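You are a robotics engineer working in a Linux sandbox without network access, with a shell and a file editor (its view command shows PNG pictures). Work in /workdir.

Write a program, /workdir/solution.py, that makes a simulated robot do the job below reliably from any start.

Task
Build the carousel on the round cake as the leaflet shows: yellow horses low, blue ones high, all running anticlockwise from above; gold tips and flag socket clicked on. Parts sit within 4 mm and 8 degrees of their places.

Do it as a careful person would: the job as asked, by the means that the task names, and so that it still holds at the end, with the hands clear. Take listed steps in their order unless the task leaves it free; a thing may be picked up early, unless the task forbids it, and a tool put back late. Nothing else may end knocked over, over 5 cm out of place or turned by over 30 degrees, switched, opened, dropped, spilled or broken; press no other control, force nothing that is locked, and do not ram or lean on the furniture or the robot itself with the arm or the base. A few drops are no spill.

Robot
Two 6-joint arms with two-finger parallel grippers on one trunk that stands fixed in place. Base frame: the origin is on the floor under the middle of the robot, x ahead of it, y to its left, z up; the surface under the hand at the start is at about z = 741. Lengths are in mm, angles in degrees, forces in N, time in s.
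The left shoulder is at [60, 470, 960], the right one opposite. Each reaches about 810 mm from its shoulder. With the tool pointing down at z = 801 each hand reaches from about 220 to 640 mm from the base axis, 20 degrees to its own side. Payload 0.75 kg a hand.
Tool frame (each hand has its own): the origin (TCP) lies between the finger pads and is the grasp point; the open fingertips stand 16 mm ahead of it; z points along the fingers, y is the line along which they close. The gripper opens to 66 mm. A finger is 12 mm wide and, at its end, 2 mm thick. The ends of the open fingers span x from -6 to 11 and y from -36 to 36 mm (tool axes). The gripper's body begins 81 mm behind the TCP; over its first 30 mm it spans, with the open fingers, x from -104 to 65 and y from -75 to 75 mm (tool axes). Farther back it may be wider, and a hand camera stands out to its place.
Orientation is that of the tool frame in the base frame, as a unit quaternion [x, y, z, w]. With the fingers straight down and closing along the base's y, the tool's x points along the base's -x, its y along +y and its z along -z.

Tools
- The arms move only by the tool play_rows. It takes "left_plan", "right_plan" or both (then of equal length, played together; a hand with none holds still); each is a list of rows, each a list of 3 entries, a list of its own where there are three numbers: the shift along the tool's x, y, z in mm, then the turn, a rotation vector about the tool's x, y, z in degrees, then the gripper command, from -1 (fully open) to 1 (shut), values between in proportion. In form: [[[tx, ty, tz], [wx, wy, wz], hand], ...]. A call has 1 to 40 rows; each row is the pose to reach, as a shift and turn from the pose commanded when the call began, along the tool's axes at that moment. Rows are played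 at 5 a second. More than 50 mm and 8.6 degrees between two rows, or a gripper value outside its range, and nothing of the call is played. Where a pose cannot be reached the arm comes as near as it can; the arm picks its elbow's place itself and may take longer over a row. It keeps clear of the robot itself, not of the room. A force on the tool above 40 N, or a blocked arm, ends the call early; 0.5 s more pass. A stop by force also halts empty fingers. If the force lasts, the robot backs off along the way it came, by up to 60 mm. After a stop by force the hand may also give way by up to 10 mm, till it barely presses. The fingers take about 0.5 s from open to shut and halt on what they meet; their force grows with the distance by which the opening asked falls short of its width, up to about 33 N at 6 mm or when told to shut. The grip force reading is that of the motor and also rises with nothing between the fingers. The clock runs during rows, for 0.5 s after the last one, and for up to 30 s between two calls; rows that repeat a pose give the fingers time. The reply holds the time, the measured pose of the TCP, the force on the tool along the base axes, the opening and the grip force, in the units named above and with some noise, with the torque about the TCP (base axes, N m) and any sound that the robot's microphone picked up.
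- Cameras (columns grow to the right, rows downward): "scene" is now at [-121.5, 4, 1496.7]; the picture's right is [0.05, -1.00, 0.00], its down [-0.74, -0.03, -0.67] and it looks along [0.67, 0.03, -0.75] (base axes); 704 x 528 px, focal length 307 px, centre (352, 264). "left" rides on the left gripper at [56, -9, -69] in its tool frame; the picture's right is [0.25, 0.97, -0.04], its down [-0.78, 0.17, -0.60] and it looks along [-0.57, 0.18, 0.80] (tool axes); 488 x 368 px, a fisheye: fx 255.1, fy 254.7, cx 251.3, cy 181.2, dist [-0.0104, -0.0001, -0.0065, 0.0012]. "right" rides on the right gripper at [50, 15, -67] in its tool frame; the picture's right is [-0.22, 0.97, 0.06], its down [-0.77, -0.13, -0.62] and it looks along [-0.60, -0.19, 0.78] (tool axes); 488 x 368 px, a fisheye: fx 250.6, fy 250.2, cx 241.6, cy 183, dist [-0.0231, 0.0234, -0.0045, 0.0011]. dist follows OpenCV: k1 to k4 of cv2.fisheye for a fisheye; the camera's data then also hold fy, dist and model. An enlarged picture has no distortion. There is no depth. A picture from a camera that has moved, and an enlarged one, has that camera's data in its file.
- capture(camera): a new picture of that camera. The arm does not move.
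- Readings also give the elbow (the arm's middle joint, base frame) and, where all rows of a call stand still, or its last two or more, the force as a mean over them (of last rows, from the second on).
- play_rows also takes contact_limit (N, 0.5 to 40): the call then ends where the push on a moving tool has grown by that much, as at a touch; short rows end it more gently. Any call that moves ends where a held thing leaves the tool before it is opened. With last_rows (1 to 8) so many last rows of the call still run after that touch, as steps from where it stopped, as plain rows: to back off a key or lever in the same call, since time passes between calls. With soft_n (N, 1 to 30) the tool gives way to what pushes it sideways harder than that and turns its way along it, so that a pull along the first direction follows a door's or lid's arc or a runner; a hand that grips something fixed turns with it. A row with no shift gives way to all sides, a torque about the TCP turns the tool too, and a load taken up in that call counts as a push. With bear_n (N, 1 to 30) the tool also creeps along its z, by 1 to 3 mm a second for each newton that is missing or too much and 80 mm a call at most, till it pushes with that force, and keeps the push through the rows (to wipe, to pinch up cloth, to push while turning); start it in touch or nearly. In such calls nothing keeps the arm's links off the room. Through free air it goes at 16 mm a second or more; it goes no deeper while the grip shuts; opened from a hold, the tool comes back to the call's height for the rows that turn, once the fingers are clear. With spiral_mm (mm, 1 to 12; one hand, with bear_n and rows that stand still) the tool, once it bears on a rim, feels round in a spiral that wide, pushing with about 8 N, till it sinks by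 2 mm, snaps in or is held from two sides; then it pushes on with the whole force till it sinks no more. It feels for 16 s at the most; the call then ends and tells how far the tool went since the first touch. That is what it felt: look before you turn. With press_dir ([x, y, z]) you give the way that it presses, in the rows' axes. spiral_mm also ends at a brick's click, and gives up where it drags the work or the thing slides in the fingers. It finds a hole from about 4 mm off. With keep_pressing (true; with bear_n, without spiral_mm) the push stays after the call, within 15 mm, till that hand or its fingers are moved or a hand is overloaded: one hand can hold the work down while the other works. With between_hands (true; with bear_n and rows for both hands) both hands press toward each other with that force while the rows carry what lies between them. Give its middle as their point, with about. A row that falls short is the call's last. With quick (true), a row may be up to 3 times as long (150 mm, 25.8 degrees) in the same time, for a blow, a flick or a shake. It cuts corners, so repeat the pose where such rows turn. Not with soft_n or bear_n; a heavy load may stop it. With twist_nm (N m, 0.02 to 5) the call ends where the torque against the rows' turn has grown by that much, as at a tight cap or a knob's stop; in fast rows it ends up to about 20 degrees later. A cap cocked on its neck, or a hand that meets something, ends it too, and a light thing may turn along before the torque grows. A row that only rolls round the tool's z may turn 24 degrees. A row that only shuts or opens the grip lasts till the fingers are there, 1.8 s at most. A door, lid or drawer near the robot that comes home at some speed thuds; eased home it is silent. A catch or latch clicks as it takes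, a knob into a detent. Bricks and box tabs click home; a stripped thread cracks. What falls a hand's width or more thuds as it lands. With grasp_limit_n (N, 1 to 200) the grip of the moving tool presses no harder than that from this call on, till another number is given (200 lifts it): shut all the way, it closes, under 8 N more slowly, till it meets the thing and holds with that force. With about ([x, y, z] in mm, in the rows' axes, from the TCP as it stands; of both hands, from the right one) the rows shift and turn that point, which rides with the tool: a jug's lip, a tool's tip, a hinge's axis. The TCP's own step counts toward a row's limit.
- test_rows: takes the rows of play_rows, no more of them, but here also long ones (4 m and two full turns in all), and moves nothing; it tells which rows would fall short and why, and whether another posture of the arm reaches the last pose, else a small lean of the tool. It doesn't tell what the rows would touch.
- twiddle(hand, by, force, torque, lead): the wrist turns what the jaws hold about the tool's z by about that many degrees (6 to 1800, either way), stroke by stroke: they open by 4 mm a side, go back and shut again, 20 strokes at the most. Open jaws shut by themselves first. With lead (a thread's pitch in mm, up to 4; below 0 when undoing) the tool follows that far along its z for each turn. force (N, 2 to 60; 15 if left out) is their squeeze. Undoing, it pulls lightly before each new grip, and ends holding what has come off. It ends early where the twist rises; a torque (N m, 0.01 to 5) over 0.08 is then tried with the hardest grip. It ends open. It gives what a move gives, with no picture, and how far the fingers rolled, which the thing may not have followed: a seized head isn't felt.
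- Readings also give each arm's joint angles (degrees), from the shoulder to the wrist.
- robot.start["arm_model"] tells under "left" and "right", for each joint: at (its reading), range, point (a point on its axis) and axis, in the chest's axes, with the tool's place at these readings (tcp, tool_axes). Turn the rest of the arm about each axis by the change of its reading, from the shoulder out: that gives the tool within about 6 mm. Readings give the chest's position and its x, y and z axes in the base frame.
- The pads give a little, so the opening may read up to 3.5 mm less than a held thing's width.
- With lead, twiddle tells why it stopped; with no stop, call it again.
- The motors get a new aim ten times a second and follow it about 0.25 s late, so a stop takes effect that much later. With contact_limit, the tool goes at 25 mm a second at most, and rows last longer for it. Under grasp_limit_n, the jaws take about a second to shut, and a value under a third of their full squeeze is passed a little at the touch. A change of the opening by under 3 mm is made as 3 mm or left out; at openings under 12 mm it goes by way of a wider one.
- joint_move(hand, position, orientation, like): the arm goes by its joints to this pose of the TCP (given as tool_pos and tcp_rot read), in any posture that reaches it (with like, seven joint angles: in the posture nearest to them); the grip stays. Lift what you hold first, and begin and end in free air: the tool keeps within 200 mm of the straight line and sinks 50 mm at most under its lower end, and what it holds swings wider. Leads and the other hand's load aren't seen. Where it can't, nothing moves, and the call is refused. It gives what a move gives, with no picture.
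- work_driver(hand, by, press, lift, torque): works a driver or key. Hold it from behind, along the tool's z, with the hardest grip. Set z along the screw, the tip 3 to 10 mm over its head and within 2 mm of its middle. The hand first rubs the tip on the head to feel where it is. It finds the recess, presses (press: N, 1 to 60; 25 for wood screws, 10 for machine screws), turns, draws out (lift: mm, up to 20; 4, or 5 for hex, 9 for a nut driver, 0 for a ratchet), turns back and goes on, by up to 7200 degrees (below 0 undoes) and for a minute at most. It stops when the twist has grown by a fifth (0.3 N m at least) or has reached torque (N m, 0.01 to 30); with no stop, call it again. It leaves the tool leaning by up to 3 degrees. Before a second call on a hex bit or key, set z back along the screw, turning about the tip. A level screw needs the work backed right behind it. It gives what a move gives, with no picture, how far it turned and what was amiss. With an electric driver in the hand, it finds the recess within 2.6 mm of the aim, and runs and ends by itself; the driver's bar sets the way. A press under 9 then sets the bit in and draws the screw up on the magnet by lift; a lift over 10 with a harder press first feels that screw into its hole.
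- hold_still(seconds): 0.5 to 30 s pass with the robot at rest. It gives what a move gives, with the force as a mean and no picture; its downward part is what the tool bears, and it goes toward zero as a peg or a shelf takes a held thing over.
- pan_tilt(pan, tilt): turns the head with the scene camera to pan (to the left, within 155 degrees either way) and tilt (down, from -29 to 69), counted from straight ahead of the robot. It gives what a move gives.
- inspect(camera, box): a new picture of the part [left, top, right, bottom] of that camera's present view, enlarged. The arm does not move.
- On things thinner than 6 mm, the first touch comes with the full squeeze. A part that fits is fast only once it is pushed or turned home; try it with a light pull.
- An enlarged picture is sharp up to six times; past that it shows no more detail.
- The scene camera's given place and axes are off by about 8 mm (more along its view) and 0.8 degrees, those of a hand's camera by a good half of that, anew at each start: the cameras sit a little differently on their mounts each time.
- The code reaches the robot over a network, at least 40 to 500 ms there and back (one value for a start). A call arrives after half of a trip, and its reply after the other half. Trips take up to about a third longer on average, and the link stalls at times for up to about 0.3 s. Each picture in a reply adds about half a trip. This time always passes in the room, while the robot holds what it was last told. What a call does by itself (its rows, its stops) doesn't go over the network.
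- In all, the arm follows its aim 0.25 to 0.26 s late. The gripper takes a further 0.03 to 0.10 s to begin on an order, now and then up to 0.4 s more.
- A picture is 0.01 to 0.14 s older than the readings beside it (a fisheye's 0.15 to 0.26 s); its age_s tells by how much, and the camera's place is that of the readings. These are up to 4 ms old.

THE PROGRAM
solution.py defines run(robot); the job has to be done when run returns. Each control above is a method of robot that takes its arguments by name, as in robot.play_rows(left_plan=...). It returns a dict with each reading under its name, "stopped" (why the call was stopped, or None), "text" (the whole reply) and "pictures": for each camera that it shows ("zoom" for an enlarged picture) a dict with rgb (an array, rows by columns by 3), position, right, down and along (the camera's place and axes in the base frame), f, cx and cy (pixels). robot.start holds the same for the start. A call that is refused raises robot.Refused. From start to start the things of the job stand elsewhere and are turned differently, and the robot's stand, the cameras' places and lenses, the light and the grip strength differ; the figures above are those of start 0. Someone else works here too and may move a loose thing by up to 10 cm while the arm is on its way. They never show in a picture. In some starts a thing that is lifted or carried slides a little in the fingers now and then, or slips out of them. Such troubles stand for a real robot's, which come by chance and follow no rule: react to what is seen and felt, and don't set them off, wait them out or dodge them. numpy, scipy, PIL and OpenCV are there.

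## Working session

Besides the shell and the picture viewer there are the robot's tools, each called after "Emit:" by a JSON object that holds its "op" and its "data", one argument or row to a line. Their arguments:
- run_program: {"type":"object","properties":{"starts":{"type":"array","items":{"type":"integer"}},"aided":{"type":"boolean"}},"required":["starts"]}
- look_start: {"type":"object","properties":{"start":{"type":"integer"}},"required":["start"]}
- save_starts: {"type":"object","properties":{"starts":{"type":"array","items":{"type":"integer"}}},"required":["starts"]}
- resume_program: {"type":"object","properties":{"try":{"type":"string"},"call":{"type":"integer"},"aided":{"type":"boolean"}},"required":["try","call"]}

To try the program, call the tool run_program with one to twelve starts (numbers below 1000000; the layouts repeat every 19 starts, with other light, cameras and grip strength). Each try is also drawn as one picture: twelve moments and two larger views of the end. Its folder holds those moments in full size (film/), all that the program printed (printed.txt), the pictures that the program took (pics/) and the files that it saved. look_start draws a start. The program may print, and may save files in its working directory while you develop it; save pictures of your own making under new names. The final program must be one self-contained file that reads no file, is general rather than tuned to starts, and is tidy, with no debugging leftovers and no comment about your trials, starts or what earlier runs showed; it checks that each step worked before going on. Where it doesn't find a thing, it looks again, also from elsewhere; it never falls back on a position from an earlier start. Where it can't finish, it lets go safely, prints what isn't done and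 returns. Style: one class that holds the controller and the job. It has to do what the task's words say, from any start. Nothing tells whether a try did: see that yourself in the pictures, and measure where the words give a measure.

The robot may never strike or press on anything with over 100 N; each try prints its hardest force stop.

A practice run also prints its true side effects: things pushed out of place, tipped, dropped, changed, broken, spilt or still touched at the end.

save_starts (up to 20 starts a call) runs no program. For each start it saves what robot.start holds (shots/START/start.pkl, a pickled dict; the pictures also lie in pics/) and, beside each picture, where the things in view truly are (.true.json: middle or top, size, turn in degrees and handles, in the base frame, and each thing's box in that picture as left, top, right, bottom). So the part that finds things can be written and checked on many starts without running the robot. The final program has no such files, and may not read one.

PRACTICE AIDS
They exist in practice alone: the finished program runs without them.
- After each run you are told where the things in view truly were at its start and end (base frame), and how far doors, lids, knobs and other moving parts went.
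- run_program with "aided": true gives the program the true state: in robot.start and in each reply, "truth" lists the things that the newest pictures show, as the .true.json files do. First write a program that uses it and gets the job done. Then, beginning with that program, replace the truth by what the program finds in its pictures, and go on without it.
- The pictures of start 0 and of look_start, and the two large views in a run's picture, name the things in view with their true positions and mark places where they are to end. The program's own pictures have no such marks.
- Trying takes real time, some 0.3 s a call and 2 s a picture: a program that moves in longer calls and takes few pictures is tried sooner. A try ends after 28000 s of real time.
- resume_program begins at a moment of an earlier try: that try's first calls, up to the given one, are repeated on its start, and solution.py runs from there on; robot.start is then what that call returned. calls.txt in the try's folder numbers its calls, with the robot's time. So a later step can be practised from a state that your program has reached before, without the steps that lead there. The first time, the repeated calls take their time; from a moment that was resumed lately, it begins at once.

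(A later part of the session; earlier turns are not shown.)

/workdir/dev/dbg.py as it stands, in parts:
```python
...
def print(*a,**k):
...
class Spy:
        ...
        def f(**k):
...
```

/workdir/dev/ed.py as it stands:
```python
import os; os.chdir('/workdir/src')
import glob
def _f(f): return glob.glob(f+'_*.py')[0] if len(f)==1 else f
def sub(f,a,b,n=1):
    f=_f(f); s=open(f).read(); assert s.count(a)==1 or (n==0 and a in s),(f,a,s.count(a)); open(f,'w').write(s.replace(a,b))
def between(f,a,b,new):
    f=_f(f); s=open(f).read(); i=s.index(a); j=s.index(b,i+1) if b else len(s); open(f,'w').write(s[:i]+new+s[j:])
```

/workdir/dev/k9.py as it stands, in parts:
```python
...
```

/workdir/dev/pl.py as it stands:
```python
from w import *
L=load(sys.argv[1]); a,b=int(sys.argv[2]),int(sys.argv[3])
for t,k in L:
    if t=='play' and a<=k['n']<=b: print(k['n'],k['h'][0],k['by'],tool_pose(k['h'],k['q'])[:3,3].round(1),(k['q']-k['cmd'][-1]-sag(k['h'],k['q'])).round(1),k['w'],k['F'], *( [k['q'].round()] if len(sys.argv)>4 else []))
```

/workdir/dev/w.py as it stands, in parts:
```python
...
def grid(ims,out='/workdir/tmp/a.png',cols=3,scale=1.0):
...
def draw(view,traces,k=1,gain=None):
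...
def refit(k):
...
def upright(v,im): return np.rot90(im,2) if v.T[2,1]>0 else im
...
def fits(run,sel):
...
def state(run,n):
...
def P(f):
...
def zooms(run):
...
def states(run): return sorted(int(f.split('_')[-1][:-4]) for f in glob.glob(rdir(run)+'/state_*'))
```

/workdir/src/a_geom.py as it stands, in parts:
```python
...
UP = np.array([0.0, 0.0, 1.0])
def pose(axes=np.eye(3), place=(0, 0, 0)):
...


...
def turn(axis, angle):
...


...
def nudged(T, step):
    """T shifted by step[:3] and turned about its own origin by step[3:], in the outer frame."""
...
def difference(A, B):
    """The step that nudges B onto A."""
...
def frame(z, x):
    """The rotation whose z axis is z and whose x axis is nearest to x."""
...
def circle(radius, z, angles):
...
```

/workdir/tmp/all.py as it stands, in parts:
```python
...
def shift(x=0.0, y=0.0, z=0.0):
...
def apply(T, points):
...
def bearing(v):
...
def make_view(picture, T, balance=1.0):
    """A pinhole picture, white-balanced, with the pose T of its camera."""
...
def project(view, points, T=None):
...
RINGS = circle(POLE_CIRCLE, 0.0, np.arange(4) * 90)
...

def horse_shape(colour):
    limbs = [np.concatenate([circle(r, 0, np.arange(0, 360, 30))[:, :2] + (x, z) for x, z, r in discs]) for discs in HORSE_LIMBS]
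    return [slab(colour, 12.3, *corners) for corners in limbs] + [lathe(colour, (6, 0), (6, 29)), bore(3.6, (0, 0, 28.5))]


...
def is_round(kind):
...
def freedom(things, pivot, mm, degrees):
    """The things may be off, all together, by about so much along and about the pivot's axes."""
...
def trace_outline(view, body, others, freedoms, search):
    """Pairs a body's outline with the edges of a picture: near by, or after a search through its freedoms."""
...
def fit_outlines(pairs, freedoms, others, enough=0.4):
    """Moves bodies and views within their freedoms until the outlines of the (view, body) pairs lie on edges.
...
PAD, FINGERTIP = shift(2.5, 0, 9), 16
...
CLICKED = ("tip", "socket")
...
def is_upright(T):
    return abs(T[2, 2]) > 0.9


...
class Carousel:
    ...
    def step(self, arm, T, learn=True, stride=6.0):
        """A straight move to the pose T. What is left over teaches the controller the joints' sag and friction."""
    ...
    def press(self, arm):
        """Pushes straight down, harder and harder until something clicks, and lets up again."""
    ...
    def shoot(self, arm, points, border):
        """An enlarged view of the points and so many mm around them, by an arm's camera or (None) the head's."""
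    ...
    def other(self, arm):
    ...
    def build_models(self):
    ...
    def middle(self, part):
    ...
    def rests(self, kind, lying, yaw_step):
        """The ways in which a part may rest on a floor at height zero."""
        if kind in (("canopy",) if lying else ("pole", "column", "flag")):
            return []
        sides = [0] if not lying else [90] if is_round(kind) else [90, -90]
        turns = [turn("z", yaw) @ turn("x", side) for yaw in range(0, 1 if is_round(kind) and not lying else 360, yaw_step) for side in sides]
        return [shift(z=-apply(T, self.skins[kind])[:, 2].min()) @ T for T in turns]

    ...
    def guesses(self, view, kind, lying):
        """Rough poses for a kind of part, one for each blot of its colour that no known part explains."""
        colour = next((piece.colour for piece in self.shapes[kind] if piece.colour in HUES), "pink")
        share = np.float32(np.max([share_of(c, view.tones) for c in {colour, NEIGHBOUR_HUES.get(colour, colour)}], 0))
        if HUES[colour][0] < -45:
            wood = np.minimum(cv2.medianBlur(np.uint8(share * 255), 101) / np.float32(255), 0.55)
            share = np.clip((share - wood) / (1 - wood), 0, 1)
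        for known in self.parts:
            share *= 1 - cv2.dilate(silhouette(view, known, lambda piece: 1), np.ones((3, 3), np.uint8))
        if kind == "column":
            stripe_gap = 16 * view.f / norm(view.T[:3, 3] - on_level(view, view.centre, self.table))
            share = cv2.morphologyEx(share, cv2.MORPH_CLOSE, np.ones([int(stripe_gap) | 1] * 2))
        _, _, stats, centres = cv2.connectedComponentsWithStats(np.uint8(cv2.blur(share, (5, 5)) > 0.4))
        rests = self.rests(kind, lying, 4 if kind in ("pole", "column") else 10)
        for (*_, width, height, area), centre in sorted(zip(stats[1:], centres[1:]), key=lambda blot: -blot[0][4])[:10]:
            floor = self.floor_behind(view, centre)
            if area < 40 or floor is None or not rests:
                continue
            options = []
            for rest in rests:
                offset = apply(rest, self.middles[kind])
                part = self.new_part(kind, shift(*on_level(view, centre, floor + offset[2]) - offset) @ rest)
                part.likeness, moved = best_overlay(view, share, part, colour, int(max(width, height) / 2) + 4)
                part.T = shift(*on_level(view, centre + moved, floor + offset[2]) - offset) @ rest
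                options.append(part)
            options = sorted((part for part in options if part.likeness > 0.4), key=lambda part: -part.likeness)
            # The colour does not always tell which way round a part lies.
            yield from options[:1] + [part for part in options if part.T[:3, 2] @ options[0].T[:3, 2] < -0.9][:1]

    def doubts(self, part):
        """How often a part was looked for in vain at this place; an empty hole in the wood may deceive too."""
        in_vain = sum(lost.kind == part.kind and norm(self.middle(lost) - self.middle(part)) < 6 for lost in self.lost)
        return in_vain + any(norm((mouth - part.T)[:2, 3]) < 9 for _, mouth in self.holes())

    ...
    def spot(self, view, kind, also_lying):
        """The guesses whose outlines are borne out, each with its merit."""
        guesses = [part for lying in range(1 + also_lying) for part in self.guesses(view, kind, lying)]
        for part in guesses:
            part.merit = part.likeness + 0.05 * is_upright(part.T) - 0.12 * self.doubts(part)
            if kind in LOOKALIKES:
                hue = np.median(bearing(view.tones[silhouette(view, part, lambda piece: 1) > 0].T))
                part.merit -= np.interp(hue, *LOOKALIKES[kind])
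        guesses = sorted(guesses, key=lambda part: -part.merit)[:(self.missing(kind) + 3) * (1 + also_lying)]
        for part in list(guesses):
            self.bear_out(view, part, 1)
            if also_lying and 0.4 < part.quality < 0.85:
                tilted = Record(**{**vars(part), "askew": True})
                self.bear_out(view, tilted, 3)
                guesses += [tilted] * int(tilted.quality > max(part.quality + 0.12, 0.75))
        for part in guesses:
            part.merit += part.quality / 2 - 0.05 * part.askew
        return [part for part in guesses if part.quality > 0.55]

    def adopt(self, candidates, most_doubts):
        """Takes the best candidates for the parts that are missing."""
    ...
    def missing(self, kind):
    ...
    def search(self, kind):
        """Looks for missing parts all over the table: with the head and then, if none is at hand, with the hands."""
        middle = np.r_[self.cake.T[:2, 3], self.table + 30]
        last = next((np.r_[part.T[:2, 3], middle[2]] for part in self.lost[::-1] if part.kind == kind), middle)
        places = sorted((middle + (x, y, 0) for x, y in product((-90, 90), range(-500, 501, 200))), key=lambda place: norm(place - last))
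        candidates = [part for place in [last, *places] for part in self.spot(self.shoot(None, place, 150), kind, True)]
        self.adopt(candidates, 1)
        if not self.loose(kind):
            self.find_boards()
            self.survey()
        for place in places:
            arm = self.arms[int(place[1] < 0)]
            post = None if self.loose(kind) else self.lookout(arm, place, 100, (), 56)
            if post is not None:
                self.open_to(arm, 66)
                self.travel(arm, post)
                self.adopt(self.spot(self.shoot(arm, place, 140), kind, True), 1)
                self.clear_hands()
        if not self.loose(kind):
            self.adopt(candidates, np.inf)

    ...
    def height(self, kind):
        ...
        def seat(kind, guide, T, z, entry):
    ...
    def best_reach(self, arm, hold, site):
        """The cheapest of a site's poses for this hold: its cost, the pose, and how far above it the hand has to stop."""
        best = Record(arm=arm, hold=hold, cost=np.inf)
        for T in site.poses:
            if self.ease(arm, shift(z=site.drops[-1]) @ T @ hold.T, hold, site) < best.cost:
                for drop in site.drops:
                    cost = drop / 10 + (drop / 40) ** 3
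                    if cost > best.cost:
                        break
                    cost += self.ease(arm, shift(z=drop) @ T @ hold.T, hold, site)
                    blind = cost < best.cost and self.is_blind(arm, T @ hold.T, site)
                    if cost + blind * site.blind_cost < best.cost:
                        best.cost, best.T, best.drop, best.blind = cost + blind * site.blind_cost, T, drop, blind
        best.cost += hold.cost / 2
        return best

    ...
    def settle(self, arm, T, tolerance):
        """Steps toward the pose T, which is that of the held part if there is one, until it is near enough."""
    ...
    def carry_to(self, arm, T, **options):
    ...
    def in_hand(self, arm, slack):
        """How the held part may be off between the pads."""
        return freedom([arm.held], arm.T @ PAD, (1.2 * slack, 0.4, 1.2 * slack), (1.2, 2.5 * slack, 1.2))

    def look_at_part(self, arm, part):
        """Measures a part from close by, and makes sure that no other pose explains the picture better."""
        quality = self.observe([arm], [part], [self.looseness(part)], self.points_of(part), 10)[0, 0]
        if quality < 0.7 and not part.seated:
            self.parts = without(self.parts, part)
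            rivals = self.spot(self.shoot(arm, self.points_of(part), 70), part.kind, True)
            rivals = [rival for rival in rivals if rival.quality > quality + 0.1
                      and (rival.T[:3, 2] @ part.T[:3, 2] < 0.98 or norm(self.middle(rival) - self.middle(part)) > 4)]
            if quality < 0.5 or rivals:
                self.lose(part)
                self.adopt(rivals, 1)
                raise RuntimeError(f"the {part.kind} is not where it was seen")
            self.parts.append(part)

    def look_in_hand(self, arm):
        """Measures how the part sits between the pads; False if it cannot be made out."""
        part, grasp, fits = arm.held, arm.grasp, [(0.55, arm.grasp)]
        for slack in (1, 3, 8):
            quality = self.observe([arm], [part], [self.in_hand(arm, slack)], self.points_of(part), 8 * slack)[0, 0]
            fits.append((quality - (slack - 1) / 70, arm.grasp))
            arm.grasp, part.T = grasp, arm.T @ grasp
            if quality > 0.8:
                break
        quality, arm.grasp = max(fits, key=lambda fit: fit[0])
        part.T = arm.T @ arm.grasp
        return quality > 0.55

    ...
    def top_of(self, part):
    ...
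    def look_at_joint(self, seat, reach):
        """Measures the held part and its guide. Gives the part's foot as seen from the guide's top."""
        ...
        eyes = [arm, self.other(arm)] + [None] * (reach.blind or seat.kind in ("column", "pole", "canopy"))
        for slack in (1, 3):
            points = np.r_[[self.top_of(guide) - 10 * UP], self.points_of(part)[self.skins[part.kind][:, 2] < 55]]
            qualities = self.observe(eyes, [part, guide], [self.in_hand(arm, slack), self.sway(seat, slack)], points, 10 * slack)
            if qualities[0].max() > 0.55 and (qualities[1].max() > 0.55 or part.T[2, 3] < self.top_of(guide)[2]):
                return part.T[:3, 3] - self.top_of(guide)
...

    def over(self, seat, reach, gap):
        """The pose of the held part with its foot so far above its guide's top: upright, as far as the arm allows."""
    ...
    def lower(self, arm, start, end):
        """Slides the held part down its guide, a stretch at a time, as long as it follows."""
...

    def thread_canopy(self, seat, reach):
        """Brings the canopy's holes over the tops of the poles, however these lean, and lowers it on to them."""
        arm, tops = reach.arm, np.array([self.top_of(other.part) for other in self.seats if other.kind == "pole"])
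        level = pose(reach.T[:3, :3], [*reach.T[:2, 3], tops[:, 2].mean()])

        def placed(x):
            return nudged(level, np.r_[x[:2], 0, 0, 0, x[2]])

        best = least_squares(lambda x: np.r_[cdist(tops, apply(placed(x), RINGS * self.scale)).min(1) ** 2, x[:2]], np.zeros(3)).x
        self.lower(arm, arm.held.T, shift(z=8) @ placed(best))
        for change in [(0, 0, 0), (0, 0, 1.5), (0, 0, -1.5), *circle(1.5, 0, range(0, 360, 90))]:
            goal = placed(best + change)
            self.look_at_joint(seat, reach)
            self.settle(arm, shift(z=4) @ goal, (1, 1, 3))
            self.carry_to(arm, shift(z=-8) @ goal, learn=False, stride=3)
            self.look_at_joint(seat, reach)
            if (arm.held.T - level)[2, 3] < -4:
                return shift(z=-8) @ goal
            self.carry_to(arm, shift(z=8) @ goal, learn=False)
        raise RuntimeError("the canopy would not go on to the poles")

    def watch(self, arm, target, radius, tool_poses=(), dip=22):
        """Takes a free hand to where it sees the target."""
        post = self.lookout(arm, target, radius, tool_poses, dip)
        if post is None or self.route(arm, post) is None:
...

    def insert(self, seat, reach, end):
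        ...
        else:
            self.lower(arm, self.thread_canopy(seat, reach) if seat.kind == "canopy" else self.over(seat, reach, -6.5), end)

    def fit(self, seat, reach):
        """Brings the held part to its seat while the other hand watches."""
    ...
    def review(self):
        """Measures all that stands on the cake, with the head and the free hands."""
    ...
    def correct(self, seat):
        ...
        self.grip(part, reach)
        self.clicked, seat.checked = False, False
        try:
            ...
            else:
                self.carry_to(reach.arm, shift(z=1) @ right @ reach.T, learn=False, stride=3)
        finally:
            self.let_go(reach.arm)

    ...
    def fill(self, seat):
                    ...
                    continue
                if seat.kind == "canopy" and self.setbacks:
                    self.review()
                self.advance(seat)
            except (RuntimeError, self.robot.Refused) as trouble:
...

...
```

View /workdir/tmp/a.png

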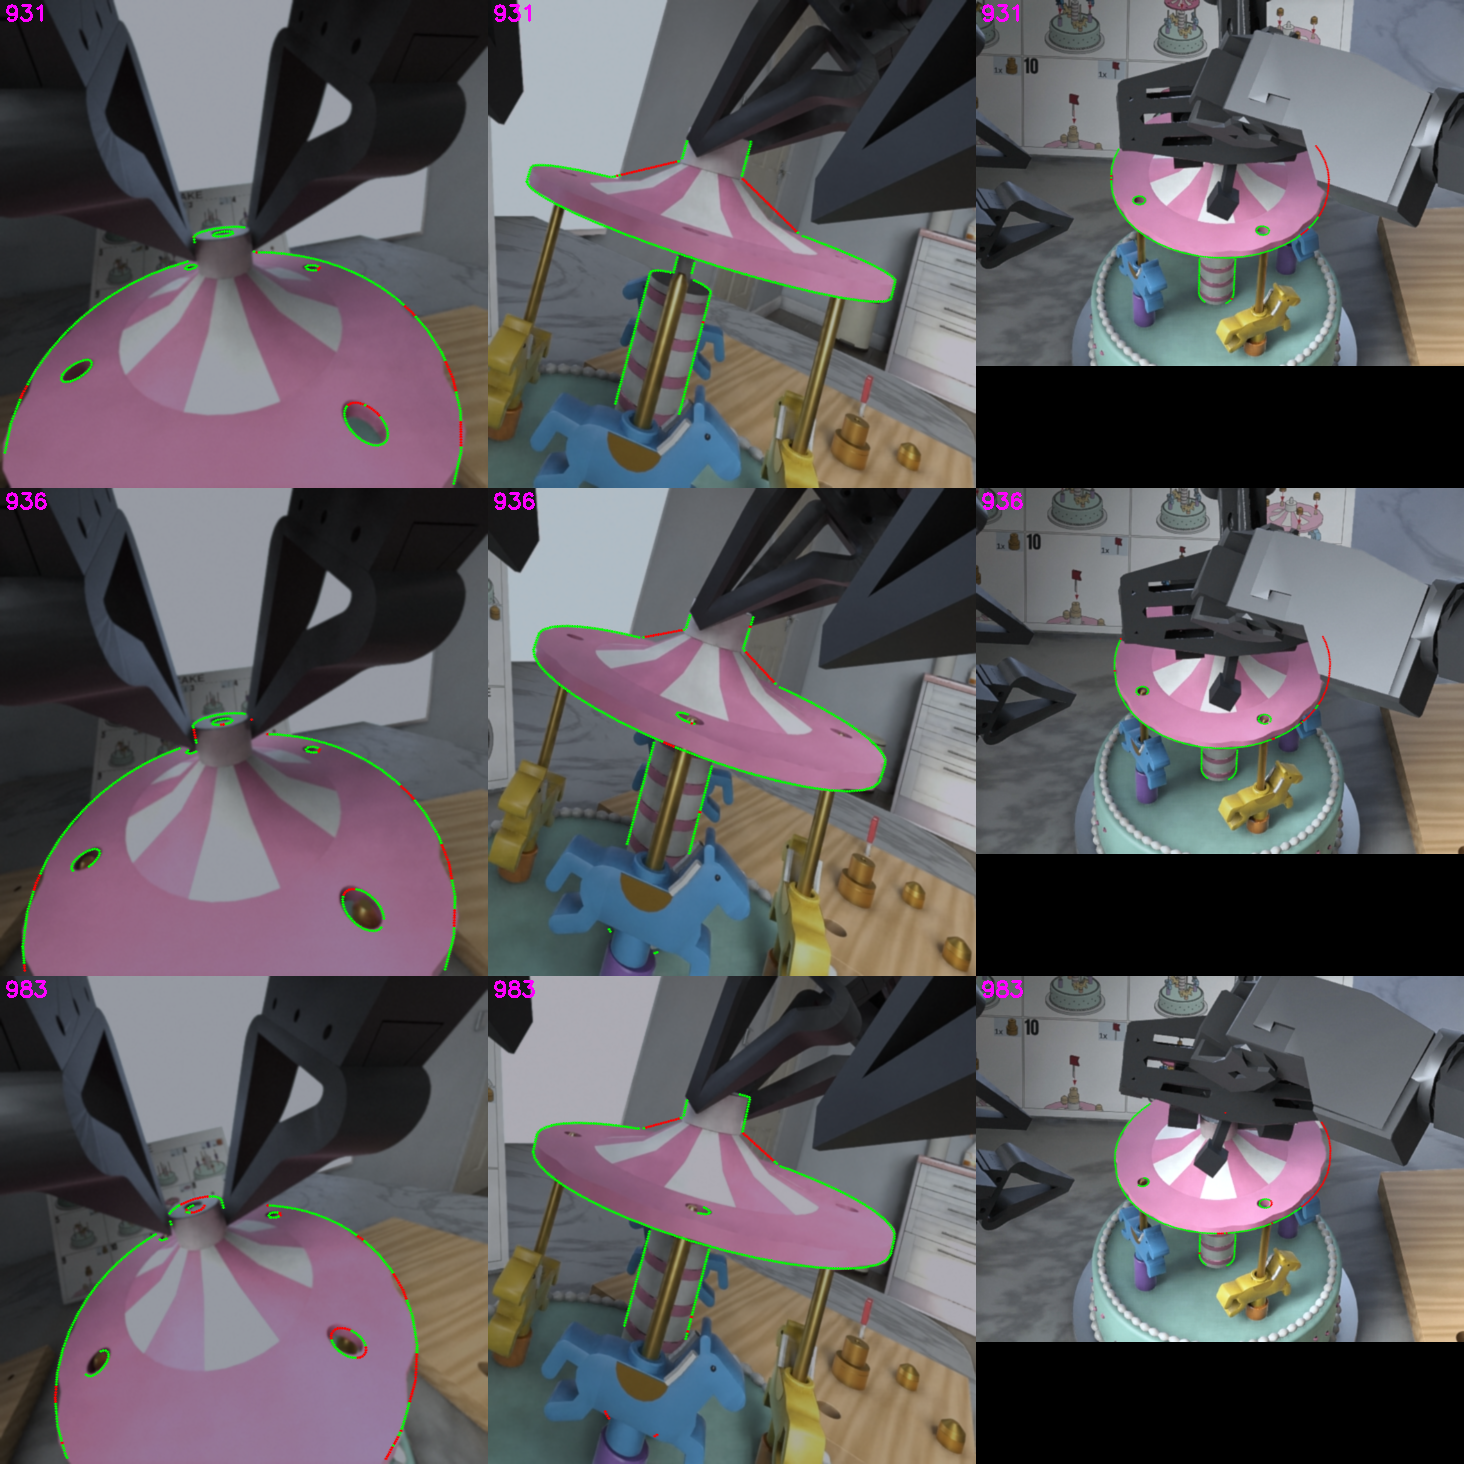

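```bash
cd /workdir/dev; grep -n "CANOPY_DISC =\|POLE_CIRCLE.*=\|RINGS =" ../src/*.py; cat > cp.py <<'E'
from w import *
run=sys.argv[1]; sel=eval(sys.argv[2]); c=state(run,states(run)[0]); ims=[]
for k in fits(run,sel):
    vs,pairs,fr,ot,kw=refit(k); can=pairs[0][1]; poles=[p for p in ot if getattr(p,'kind','')=='pole']
    tr=fit_outlines(pairs+[(v,p) for v in vs for p in poles],fr+[freedom([p],shift(*p.T[:2,3],c.cake.T[2,3]-15),(.3,.3,.3),(1,1,0)) for p in poles],ot,**kw)[0]
    H=apply(can.T,RINGS*c.scale); o=[]
    for p in poles: t=c.top_of(p); h=H[norm(H-t,axis=1).argmin()]; o.append('%4d:%s'%(bearing(t-c.cake.T[:3,3]),(t-h).round(1)))
    print(k['n'],*o)
    if len(sys.argv)>3 and k['n'] in eval(sys.argv[3]):
        for v in vs[:2]:
            im=draw(v,[t for t in tr if t.body is not can],k=4)
            for p in poles:
                x,y=np.int32(project(v,c.top_of(p))*4); ims.append(upright(v,np.pad(im,((150,150),(150,150),(0,0)))[max(y,0):y+300,max(x,0):x+300]))
if ims: grid(ims,cols=8,scale=.62)
E
python cp.py 44 "[931,936,940,946,950,956,960,965,969,974]" "[931,936,965]"; python cp.py 50 "[868,873,915,920]";  python cp.py 52 "[934,939]"; KEEP=1 python cp.py 44 "[931,936,965]" "[931,936,965]" >/dev/null
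```

```text
../src/b_pics.py:63:CAKE_HEIGHT, BOARD_HEIGHT, POLE_CIRCLE, CANOPY_DISC = 70.5, 24.4, 62.0, 5.7
../src/b_pics.py:64:RINGS = circle(POLE_CIRCLE, 0.0, np.arange(4) * 90)
931 -153:[ 0.7 -2.  -7.6]  115:[-0.1 -0.3 -8.3]  -64:[-0.7 -1.  -8.9]   26:[ 0.2 -0.4 -8.2]
936 -154:[0.1 0.1 5.9]  116:[-1.4 -0.3  6.8]  -64:[-2.5 -1.1 -1.7]   27:[-1.  -0.5  0.5]
940 -154:[-1.   1.6 -3.8]  115:[-2.4  2.  -3.6]  -64:[-2.5  1.5 -7.5]   27:[-0.6  3.2 -5.7]
946 -153:[-0.2  1.2  4.6]  117:[-0.5 -0.7  5.1]  -64:[-4.1 -1.1 -2.1]   27:[ 0.2 -0.8 -0.1]
950 -153:[-0.   2.  -6.2]  116:[  0.6   1.7 -10.1]  -64:[-4.8 -1.  -8.5]   26:[  1.4  -0.7 -10.8]
956 -154:[ 1.4 -1.3  5. ]  115:[-1.3 -2.5  5.1]  -64:[-0.9 -0.8 -2.3]   27:[-0.9  1.3 -0.7]
960 -153:[-2.2  1.7 -6.4]  115:[  2.1   1.1 -10.7]  -64:[-4.  -1.4 -3. ]   26:[ 1.8 -1.4 -5.5]
965 -151:[-3.4  0.4 -0.5]  118:[ 1.2 -1.2  5.3]  -64:[-6.  -1.5 -2.8]   27:[ 1.3 -1.4  4.5]
969 -153:[-2.8  0.2 -2.8]  116:[-2.2 -0.2 -6.6]  -64:[-4.1  0.3 -3.7]   27:[-1.5  1.6 -5.8]
974 -150:[-0.9 -0.9  0.8]  116:[-0.   1.1  6.8]  -64:[-3.8  1.1 -1.7]   27:[-0.2  1.5  6. ]
868  115:[-1.7  0.3 -6.9]   20:[ 0.3 -3.3 -6.8] -152:[ 0.8 -2.5 -7.1]  -66:[-1.6  2.7 -6.3]
873  114:[-2.1  0.4  5.8]   20:[-0.9 -2.9  4. ] -153:[ 0.1 -1.7  5.3]  -66:[-2.6  3.1  4.4]
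915  113:[-1.7  0.5 -6.6]   21:[ 0.7 -1.5 -6. ] -156:[-0.4  0.6 -6.3]  -66:[-0.5  1.4 -5.6]
920  113:[-2.3 -1.7  2.8]   21:[-0.3 -2.9  4. ] -156:[-1.  -0.8  7. ]  -66:[-1.9  0.   8.4]
934   30:[ 0.4 -2.  -8.6] -144:[-0.2 -2.  -8.9]  122:[-0.9  1.6 -9.2]  -56:[-0.6  1.3 -8.1]
939   33:[-3.3  0.2  7.3] -144:[-0.5 -0.5  7.3]  123:[-0.5  1.6  7.2]  -56:[-0.8  1.7  7.7]
```

View /workdir/tmp/a.png

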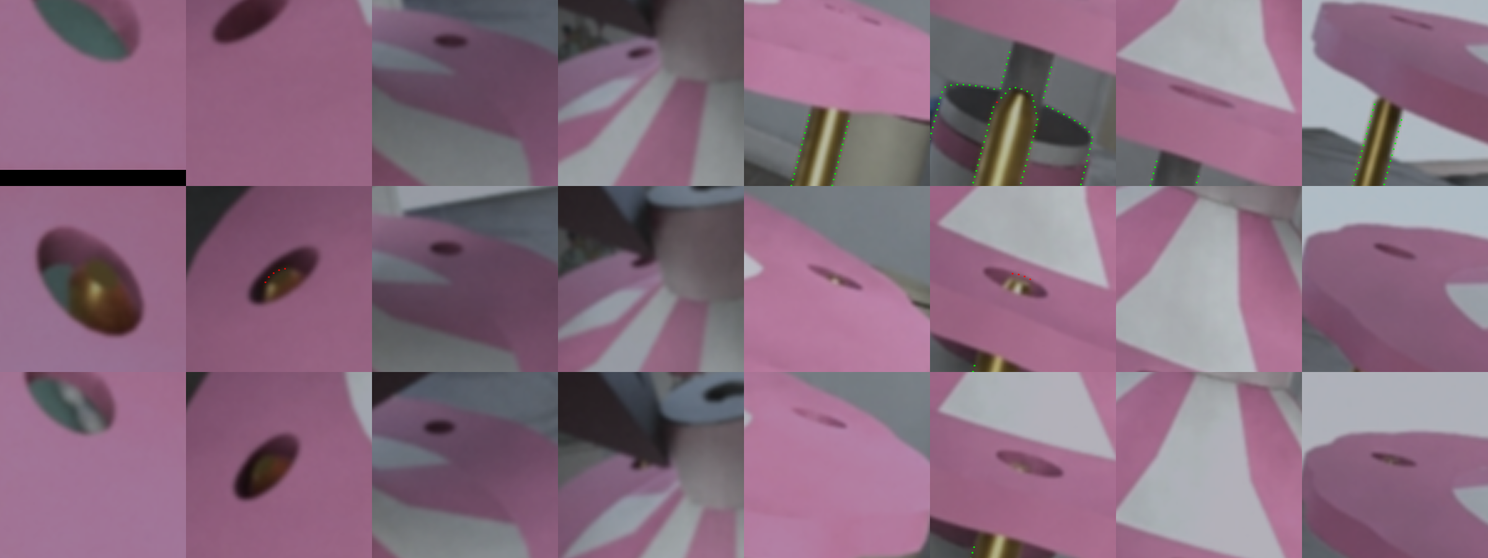

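```bash
cd /workdir/dev; sed -n '/^== 506/,/CHECKPOINT/p' ../runs/032_start44/debug.txt | cut -c1-140;  python pl.py 44 524 534; sed -n '/^== 392/,/CHECKPOINT/p' ../runs/032_start51/debug.txt | cut -c1-140; python pl.py 51 448 458 q
```

```text
== 506 short spacer right cost 1.6 tilt 44 at [ 400. -230.  758.] cpu 7.7
  p 509 [ 400.4 -230.4  758. ] [-0.   0.2 -0.   0.1  0.  -0. ] [0.82]
  p 513 [ 400.3 -230.8  758. ] [ 0.   0.4  0.4  0.1  0.  -0. ] [0.77]
 took 519 15.4 [ 0.7  0.2 -1.6 -0.  -1.1  0.1] [0.45]
  j 523 [2.1 1.9 7.7] [1.6 1.7] [0.7 1.  0.9 1. ] [ 0.6  0.2 -0.6  0.9  1.1  0. ]
  j 527 [0.1 0.1 4. ] [1.1 1.6] [0.7 1.  1.  1. ] [ 0.7  0.2 -0.8  1.6  1.   0.5]
  j 530 [ 0.   0.4 -3.2] [1.2 1. ] [0.7 1.  1.  1. ] [ 0.8  0.2 -1.1  1.9  1.3  1.3]
  SOUND 532 heard: thud
  end 535 [-0.   0.7  0.3  1.3 -0.3  0. ] [1. 0.] ([564.0, -2.0, 813.0], 0, -46.0, [806.0, 819.0])
CHECKPOINT short spacer 535 1038.5
524 r step [566.9 -10.5 941. ] [ 0.   1.1 -1.2  0.2  0.6 -0.7] 15.4 [16.2, 15.7, 0.3]
525 r step [565.9 -10.5 941.2] [-0.1  0.8 -0.4 -0.  -0.1 -0.5] 15.4 [16.0, 15.6, -0.3]
528 r step [566.  -10.2 934. ] [ 0.4 -0.7 -0.8  0.3  0.3 -0.3] 15.4 [1.4, 3.0, 3.3]
531 r step [564.9 -14.7 915.2] [ 0.4  0.8 -0.5 -0.1  0.  -0.1] 15.4 [13.5, 14.5, -2.0]
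532 r open_to [565.2 -14.9 915.5] [ 0.4  0.8 -0.5 -0.3  0.   0.2] 26.4 [13.9, 15.0, -1.8]
533 r step [564.  -14.9 944.9] [ 0.   0.5  1.3 -0.4 -1.   0.6] 26.4 [-1.4, -0.3, -7.0]
== 392 short spacer left cost 2.2 tilt 25 at [474. 309. 765.] cpu 6.8
  p 395 [474.6 309.  764.5] [-0.2  0.1  0.2  0.1  0.   0. ] [1.]
  p 399 [474.6 309.  764.5] [-0.2  0.1  0.5  0.1  0.  -0. ] [1.]
 took 403 15.7 [ 0.3 -0.1  0.3  0.1  0.4  0.1] [1.]
 took 405 15.7 [ 0.3 -0.1  0.2  0.1  0.6  0.1] [0.83]
  down 409 [341. 100. 783.]
== 415 short spacer right cost 2.5 tilt 50 at [342.  99. 739.] cpu 1.8
  p 418 [342.7 100.  739.2] [-0.2 -0.3 -0.1 -0.  -0.  -0. ] [1.]
  p 422 [342.3 100.  739.2] [-0.  -0.3 -0.1 -0.  -0.  -0. ] [0.85]
 took 427 16.0 [-1.1 -0.2  3.9 -0.3  9.3  0.4] [0.88]
short spacer: the right arm found no free way
 took 431 16.0 [-2.8 -0.5  7.5 -0.4  6.3  1. ] [0.94]
 took 437 16.0 [-3.  -0.6  8.1 -1.   5.8  2.3] [0.88]
  j 441 [-1.1  0.  14.9] [-0.4  0.3] [1. 0. 1. 1.] [-3.  -0.9  8.2 -0.6  6.2  2.2]
  j 445 [0.3 1.  5.8] [-1.7 -1.4] [1.  0.1 1.  1. ] [-3.4 -1.1  9.   0.4  4.8  1.1]
  j 451 [-0.   0.1  5.2] [-1.7 -1.1] [1.  0.1 1.  1. ] [-3.5 -1.1  9.3  0.4  4.8  1.2]
  j 454 [-0.8 -0.2 -4.2] [-2. -1.] [0.9 0.  1.  1. ] [-3.6 -1.2  9.4  0.7  5.1  0.9]
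short spacer: the short spacer stuck on its way down
 took 456 16.0 [-3.7 -1.2  9.8  1.3  4.8  0.2] [0.88]
 took 463 16.0 [-3.8 -1.5 10.   2.3  5.  -0.8] [0.85]
  j 467 [-2.4 -0.7 15.7] [ 1.  -0.6] [0.9 0.  1.  1. ] [-3.8 -1.4 10.   1.5  4.6  0.1]
  j 471 [-0.7 -0.5  4.2] [ 1.1 -0.4] [0.9 0.  1.  1. ] [-3.8 -1.5 10.   1.5  4.7  0.1]
  j 474 [-0.5 -1.1  4.1] [1.1 0.1] [0.9 0.1 1.  1. ] [-3.7 -1.3  9.8  1.4  5.3 -0.1]
  j 478 [ 0.  -0.8  4. ] [1.  0.1] [1.  0.1 1.  1. ] [-3.6 -1.3  9.5  1.4  5.1 -0.1]
  j 481 [ 0.1  0.9 -3.7] [ 0.2 -0.6] [0.9 0.1 1.  1. ] [-3.7 -1.5  9.8  1.7  4.6 -0.4]
short spacer: the short spacer stuck on its way down
 took 483 16.0 [-3.7 -1.3  9.9  1.7  4.9 -0.7] [0.9]
 took 491 16.0 [-3.5 -1.3  9.3  1.6  5.6 -0.9] [0.82]
 took 494 16.0 [-3.7 -1.2  9.7  1.1  5.1 -0.3] [0.94]
  down 498 [ 541. -407.  800.]
lose short spacer [ 553. -394.  765.] survey
spot short spacer [ 545. -400.  765.] up 1.0 like 0.77 q 1.00 merit 1.32
  cand short spacer [ 545. -392.  773.] up 0.0 like 0.80 q 0.96 merit 1.28
  cand short spacer [ 538. -403.  773.] up 0.0 like 0.81 q 0.94 merit 1.28
== 504 short spacer right cost 1.8 tilt 55 at [ 545. -400.  765.] cpu 2.1
  p 507 [ 545.5 -400.   764.6] [-0.2  0.2  0.1  0.  -0.1 -0. ] [0.99]
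  p 512 [ 546.9 -398.9  764.5] [-0.8 -0.3  1.4  0.  -0.1 -0. ] [0.61]
 took 516 16.0 [-0.3 -0.2  0.5  0.2  1.9  0.2] [0.84]
  j 520 [-2.2 -1.1 16.3] [-1.1  1.1] [1.  0.8 1.  1. ] [ 0.5 -0.  -1.2  0.7  3.2 -0.4]
  j 523 [0.2 0.3 6.7] [-1.2 -0.1] [1.  0.8 1.  1. ] [ 0.  -0.3 -0.2  0.6  2.4 -0.3]
  j 526 [-0.1  0.3 -7.5] [-1.8 -1.1] [0.9 0.8 1.  1. ] [-0.3 -0.4  0.5  1.2  1.5 -0.7]
  end 535 [-0.7  0.3  0.5  0.6  2.5 -0. ] [0.8 0. ] ([503.0, -30.0, 818.0], 0, -123.0, [811.0, 825.0])
CHECKPOINT short spacer 535 877.5
448 r step [496.3 -41.9 949. ] [ 0.4 -0.4 -0.  -0.2  0.1  0.6] 16.0 [-5.2, -2.5, 0.1] [ 31.  37.  74.  61.  53. -88.]
449 r step [497.3 -42.3 949.2] [ 0.3 -0.3 -0.7 -0.3  0.2  0.3] 16.0 [1.8, 1.5, 1.2] [ 31.  37.  74.  61.  53. -88.]
452 r step [497.6 -41.7 939.8] [ 0.1 -0.8 -0.9 -0.3  0.3  0.8] 16.0 [-2.7, -1.3, 4.8] [ 31.  37.  74.  62.  52. -90.]
455 r step [502.3 -37.5 937.3] [ 0.3 -2.  -0.5  1.3  0.1 -0.2] 16.0 [-2.9, -2.1, 11.2] [ 31.  39.  72.  63.  53. -89.]
457 r step [504.5 -36.7 956.8] [-0.   0.8 -0.2  0.1 -0.1  0.1] 16.0 [13.3, 7.9, -2.0] [ 31.  38.  70.  61.  54. -86.]
458 l glide [ 243.1  469.1 1119.8] [-0.6  0.2 -0.4  0.2 -0.3 -0.4] 65.7 [3.8, -1.9, 4.6] [ -0. -36. 110.   0. 100.  -0.]
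```

```bash
cd /workdir/dev; python sm.py .75 4 51:718,739,1178,448,452 44:528,536 2>&1 | cut -c1-150; cat sm.py | head -5
```

```text
51 718 [('yellow horse', 385, 0.04)]
51 739 [('yellow horse', 425, 0.04)]
51 1178 [('yellow horse', 202, 0.27)]
# several runs: sm.py scale cols run:calls ...
from w import *
ims=[]
for a in sys.argv[3:]:
    run,sel=a.split(':')
```

```bash
cd /workdir/dev; python sm.py .75 4 51:718,739,1178,422,427,431,441 2>&1 | cut -c1-150
```

```text
51 718 [('yellow horse', 385, 0.04)]
51 739 [('yellow horse', 425, 0.04)]
51 1178 [('yellow horse', 202, 0.27)]
51 422 [('short spacer', 151, 0.85)]
51 427 [('short spacer', 67, 0.93)]
51 431 [('short spacer', 67, 0.95)]
51 441 [('short spacer', 68, 0.94), ('short spacer', 115, 0.05), ('pole', 186, 1.0), ('pole', 135, 0.99)]
```

View /workdir/tmp/a.png

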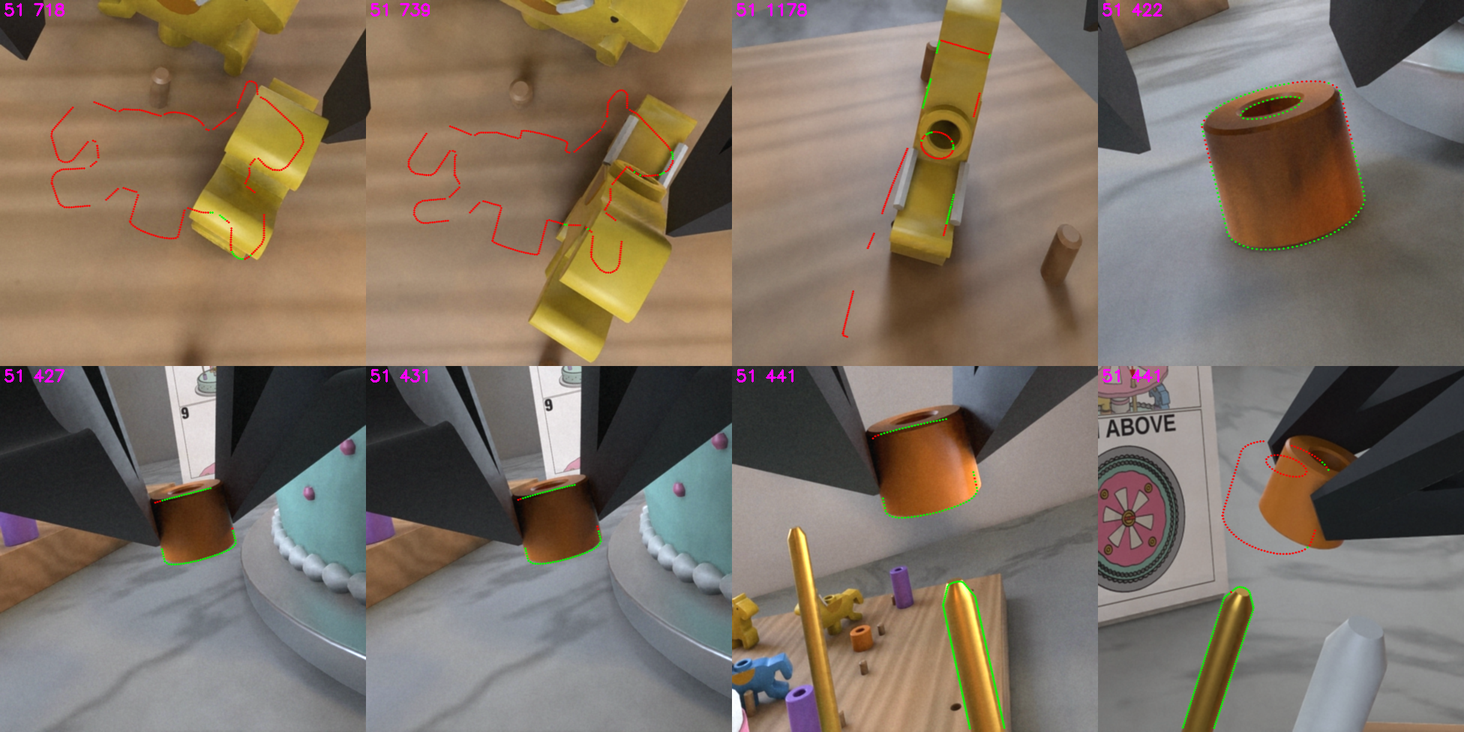

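```bash
cd /workdir/dev; cat > vz.py <<'E'
# vz.py scale cols run:calls ... : raw zooms
from w import *
ims=[]
for a in sys.argv[3:]:
    run,sel=a.split(':'); Z=zooms(run)
    for n in eval(sel+','):
        n=max(z for z in Z if z<=n); im=P(Z[n])['rgb']; im=cv2.resize(im,(488,488*im.shape[0]//im.shape[1])); cv2.putText(im,f'{run} {n}',(5,20),0,.7,(255,0,255),2); ims.append(im)
grid(ims,cols=int(sys.argv[2]),scale=float(sys.argv[1]))
E
python vz.py .7 4 51:953,1009,715,864; cp ../tmp/a.png ../tmp/b.png; sed -n '/^== .* flag/,/CHECKPOINT/p' ../runs/031_start46/debug.txt | cut -c1-140
```

```text
== 1064 flag right cost 1.9 tilt 50 at [ 354. -410.  736.] cpu 0.3
  p 1067 [ 354.5 -410.2  736.4] [-0.7  0.4 -1.   0.   0.1  0. ] [0.99]
  p 1071 [ 354.4 -409.6  736.3] [-0.7  0.3 -0.4  0.   0.1  0. ] [0.78]
 took 1077 4.0 [-0.7  0.1  1.   0.8 -2.7  0.4] [0.88]
  j 1082 [ 0.1 -2.  10.6] [0.3 2. ] [1.  1.  0.9 0.9] [-0.9 -0.1  1.4  1.6 -1.   1.2]
  j 1087 [-0.3  0.1  7. ] [0.4 2. ] [0.9 1.  0.9 0.9] [-1.2 -0.1  1.8  3.  -0.6  2.3]
  j 1090 [ 0.8  0.3 -2.4] [0.2 0.9] [0.9 0.9 0.9 0.8] [-0.9 -0.1  1.5  3.3 -0.6  2.6]
  j 1093 [ 0.1  0.4 -7.2] [0.1 0.8] [0.9 0.9 0.9 0.9] [-0.7 -0.   1.4  3.2 -0.4  2.4]
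  end 1098 [ 0.2 -0.9 -3.  -4.1 -0.  -2.2] [0.8 0.9] ([510.0, -5.0, 976.0], 5, 90.0, [949.0, 1003.0])
CHECKPOINT flag 1098 2366.7
```

View /workdir/tmp/b.png

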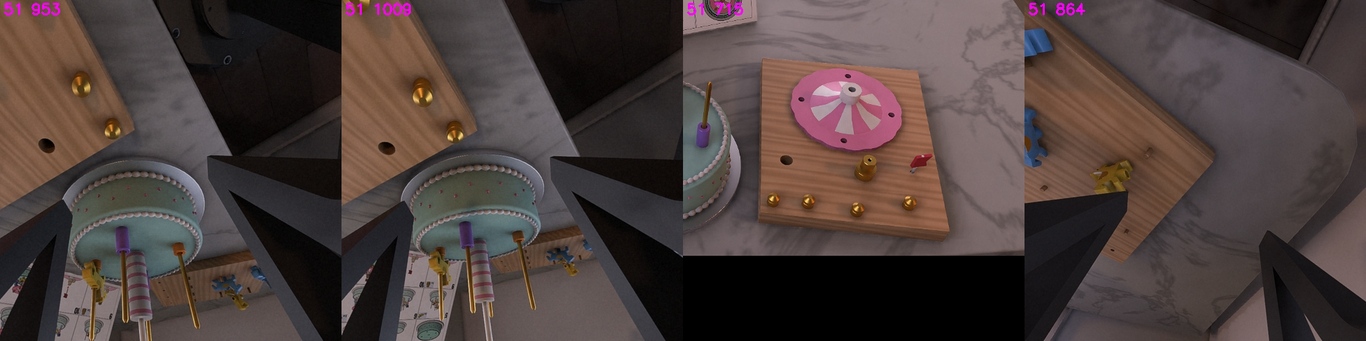

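```bash
cd /workdir/dev; cat > e1.py <<'E'
from ed import *
between('o','''        sides = [0] if not lying''','''        return [shift(z=-apply''','''        falls = [turn("x", angle) for angle in ([0] if not lying else [90] if is_round(kind) else [90, -90])]
        falls += [turn("y", angle) for angle in HORSE_TUMBLES if lying and "horse" in kind]
        turns = [turn("z", yaw) @ fall for yaw in range(0, 1 if is_round(kind) and not lying else 360, yaw_step) for fall in falls]
''')
sub('c','''

def horse_shape''','''
# How far a fallen horse is pitched when it rests on its nose, its tail, its back or its head.
HORSE_TUMBLES = (77, -67, -155, 141)


def horse_shape''')
sub('c','''2.7))]

# How far''','''2.7))]
# How far''')
between('o','''            options = sorted((part for part in options if''','    def doubts','''            # The colour does not always tell how a part is turned.
            bar = max(0.4, max(part.likeness for part in options) - 0.1)
            for _ in range(3):
                part = max(options, key=lambda option: option.likeness, default=None)
                if part and part.likeness > bar:
                    options = [option for option in options if norm(difference(option.T, part.T)[3:]) > 60]
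                    yield part

''')
sub('o','''[:(self.missing(kind) + 3) * (1 + also_lying)]''','''[:(self.missing(kind) + 3) * (1 + 2 * also_lying)]''')
sub('o','''                self.adopt(self.spot(self.shoot(arm, place, 140), kind, True), 1)
''','''                seen = self.spot(self.shoot(arm, place, 140), kind, True)
                self.adopt([part for part in seen if norm(self.middle(part) - place) < 170], 1)
''')
sub('f','abs(T[2, 2]) > 0.9','abs(T[2, 2]) > 0.95')
between('q','''        """How the held part may be off between''','    def look_at_part','''        """How the held part may be off between the pads; if it slides, it does so downward."""
        pivot = shift(*(arm.T @ PAD)[:3, 3]) @ frame(UP, np.cross(arm.T[:3, 1], UP))
        return freedom([arm.held], pivot, (1.2 * min(slack, 1.5), 0.4, 1.2 * slack), (1.2, 2.5 * slack, 1.2))

''')
sub('q','''            if quality > 0.8:
''','''            if quality > (0.8 if self.height(part.kind) > 100 else 0.55):
''')
sub('q','''        for slack in (1, 3):
            points = np.r_[[self.top_of''','''        for slack, views_needed in ((1, 2), (3, 1)):
            points = np.r_[[self.top_of''')
sub('q','''if qualities[0].max() > 0.55 and (''','''if sum(qualities[0] > 0.55) >= views_needed and (''')
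between('q','    def thread_canopy','    def watch','''    def thread_canopy(self, seat, reach):
        """Brings the canopy's holes over the tops of the poles, however these lean, and lowers it on to them.

        If a pole catches beside its hole, the canopy is stirred round until the pole has found it."""
        arm, tops = reach.arm, np.array([self.top_of(other.part) for other in self.seats if other.kind == "pole"])
        level = pose(reach.T[:3, :3], [*reach.T[:2, 3], tops[:, 2].mean()])

        def placed(x):
            return nudged(level, np.r_[x[:2], 0, 0, 0, x[2]])

        best = least_squares(lambda x: np.r_[cdist(tops, apply(placed(x), RINGS * self.scale)).min(1) ** 2, x[:2]], np.zeros(3)).x
        self.lower(arm, arm.held.T, shift(z=8) @ placed(best))
        self.look_at_joint(seat, reach)
        self.settle(arm, shift(z=4) @ placed(best), (1, 1, 3))
        down = shift(z=-8) @ placed(best) @ inv(arm.grasp)
        for offsets in [[], *(circle(radius, 1, range(0, 361, 60)) for radius in (2, 3, 4))]:
            for offset in [*offsets, (0, 0, 0)]:
                self.step(arm, shift(*offset) @ down, learn=False, stride=3)
            self.look_at_joint(seat, reach)
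            if apply(arm.held.T, RINGS * self.scale)[:, 2].max() < level[2, 3] - 3:
                self.step(arm, shift(z=9 + (reach.T - level)[2, 3]) @ down, learn=False, stride=3)
                return

''')
sub('q','''        else:
            self.lower(arm, self.thread_canopy(seat, reach) if seat.kind == "canopy" else self.over(seat, reach, -6.5), end)
''','''        elif seat.kind == "canopy":
            self.thread_canopy(seat, reach)
        else:
            self.lower(arm, self.over(seat, reach, -6.5), end)
''')
between('q','''        self.clicked, seat.checked = False, False''','''        finally:''','''        self.clicked, seat.checked, reach.T = False, False, right @ reach.T
        try:
            if seat.kind in CLICKED:
                self.press(reach.arm)
            elif seat.kind == "canopy":
                self.thread_canopy(seat, reach)
            else:
                self.carry_to(reach.arm, shift(z=1) @ reach.T, learn=False, stride=3)
''')
sub('q','''                if seat.kind == "canopy" and self.setbacks:
                    self.review()
''','')
sub('p','(drop / 40) ** 3','(drop / 35) ** 3')
E
python e1.py; sed -n '/^def frame/,/^def/p;/^def circle/,/^def/p' ../src/a_geom.py; python k9.py "51,714,'yellow horse',True" | sed 's/array//g'; cat > k12.py <<'E'
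from w import *
ims=[]
run=sys.argv[1]
for n in eval(sys.argv[2]):
    k=next(fits(run,[n])); vs,pairs,fr,ot,kw=refit(k); part=pairs[0][1]
    c=state(run,[s for s in states(run) if s<n][-1]); c.build_models(); c.parts=[p for p in ot if hasattr(p,'kind') and p is not part]
    v=make_view(P(zooms(run)[n+1]),vs[0].T,vs[0].balance); t=time.time(); f=sorted(c.spot(v,part.kind,True),key=lambda g:-g.merit)
    print(n,[(g.T[:3,3].round(),g.T[2,:3].round(1),'l%.2f q%.2f m%.2f a%d'%(g.likeness,g.quality,g.merit,g.askew)) for g in f],time.time()-t)
    ims.append(draw(v,[trace_outline(v,g,[],[],False) for g in f[:1]]))
grid(ims,cols=4,scale=.7)
E
python k12.py 51 "[718,739,1178,869]" | sed 's/array//g'
```

```text
def frame(z, x):
    """The rotation whose z axis is z and whose x axis is nearest to x."""
    z = unit(np.asarray(z, float))
    y = unit(np.cross(z, x))
    return pose(np.column_stack([np.cross(y, z), y, z]))


def bearing(v):
def circle(radius, z, angles):
    a = np.radians(angles)
    return np.stack(np.broadcast_arrays(radius * np.cos(a), radius * np.sin(a), z), -1)


# ---------------------------------------------------------------- the arms

HANDS = ("left", "right")
SHOULDER = {"left": np.array([60, 470, 960.0]), "right": np.array([60, -470, 960.0])}
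JOINT_SIGN = {"left": np.array([-1, 1, 1, -1, 1, -1.0]), "right": np.ones(6)}
UPPER_ARM, FOREARM, WRIST_TO_TCP, ELBOW_BEND, WRIST_REACH = 305.85, 300.0, 199.75, 11.227, 602.0
JOINT_LOW = np.array([-120, -85, 24, -165, 10, -170])
JOINT_HIGH = np.array([120, 67, 165, 165, 121, 170])
FRICTION = np.array([0.27, 0.58, 0.62, 0.24, 0.17, 0.37])
STIFFNESS = np.radians([70, 228, 235, 50, 95, 10])  # N m per degree
PARKED = np.array([0, -35, 110, 0, 100, 0.0])


def links(hand, q):
51 714 [(([440., 391., 765.]), ([0., 0., 1.]), 'l0.84 q1.00 m1.39 d0'), (([370., 413., 789.]), ([ 0.6, -0.8,  0.2]), 'l0.82 q1.00 m1.32 d0'), (([448., 397., 800.]), ([-0.3, -0.3, -0.9]), 'l0.81 q0.93 m1.27 d0'), (([446., 395., 800.]), ([-0.3, -0.3, -0.9]), 'l0.79 q0.91 m1.25 d0'), (([413., 370., 789.]), ([0.7, 0.6, 0.4]), 'l0.79 q0.70 m1.14 d0'), (([434., 387., 811.]), ([-0.5, -0.4, -0.8]), 'l0.78 q0.76 m1.16 d0'), (([429., 383., 800.]), ([ 0.3,  0.3, -0.9]), 'l0.78 q0.92 m1.24 d0'), (([411., 368., 786.]), ([0.7, 0.6, 0.4]), 'l0.79 q0.97 m1.22 d0'), (([429., 383., 772.]), ([0.3, 0.2, 0.9]), 'l0.67 q0.80 m1.07 d0'), (([437., 388., 769.]), ([0., 0., 1.]), 'l0.61 q1.00 m1.11 d0')] 2.3214592933654785
718 [(([371., 414., 789.]), ([-1. ,  0. ,  0.2]), 'l0.79 q0.98 m1.28 a0')] 1.2879045009613037
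739 [(([371., 414., 789.]), ([-1. ,  0. ,  0.2]), 'l0.76 q0.98 m1.25 a0'), (([393., 389., 789.]), ([0.9, 0. , 0.4]), 'l0.69 q0.96 m1.17 a0'), (([388., 391., 811.]), ([-0.6,  0. , -0.8]), 'l0.69 q0.85 m1.11 a0'), (([383., 396., 765.]), ([0., 0., 1.]), 'l0.63 q0.72 m1.04 a0'), (([381., 399., 764.]), ([0., 0., 1.]), 'l0.55 q0.57 m0.88 a0')] 0.8758087158203125
1178 [(([384., 397., 800.]), ([ 0.4,  0. , -0.9]), 'l0.74 q0.98 m1.23 a0'), (([371., 413., 789.]), ([-1. ,  0. ,  0.2]), 'l0.68 q0.88 m1.12 a0'), (([379., 403., 764.]), ([0., 0., 1.]), 'l0.67 q0.77 m1.11 a0'), (([377., 404., 805.]), ([ 0.1, -0. , -1. ]), 'l0.68 q0.94 m1.10 a1'), (([376., 410., 800.]), ([ 0.4,  0. , -0.9]), 'l0.68 q0.81 m1.09 a0'), (([380., 400., 765.]), ([0., 0., 1.]), 'l0.59 q0.74 m1.01 a0')] 1.0068042278289795
869 [(([371., 413., 789.]), ([-1. ,  0. ,  0.2]), 'l0.75 q0.93 m1.22 a0'), (([357., 416., 765.]), ([0., 0., 1.]), 'l0.53 q0.58 m0.87 a0')] 0.8589987754821777
```

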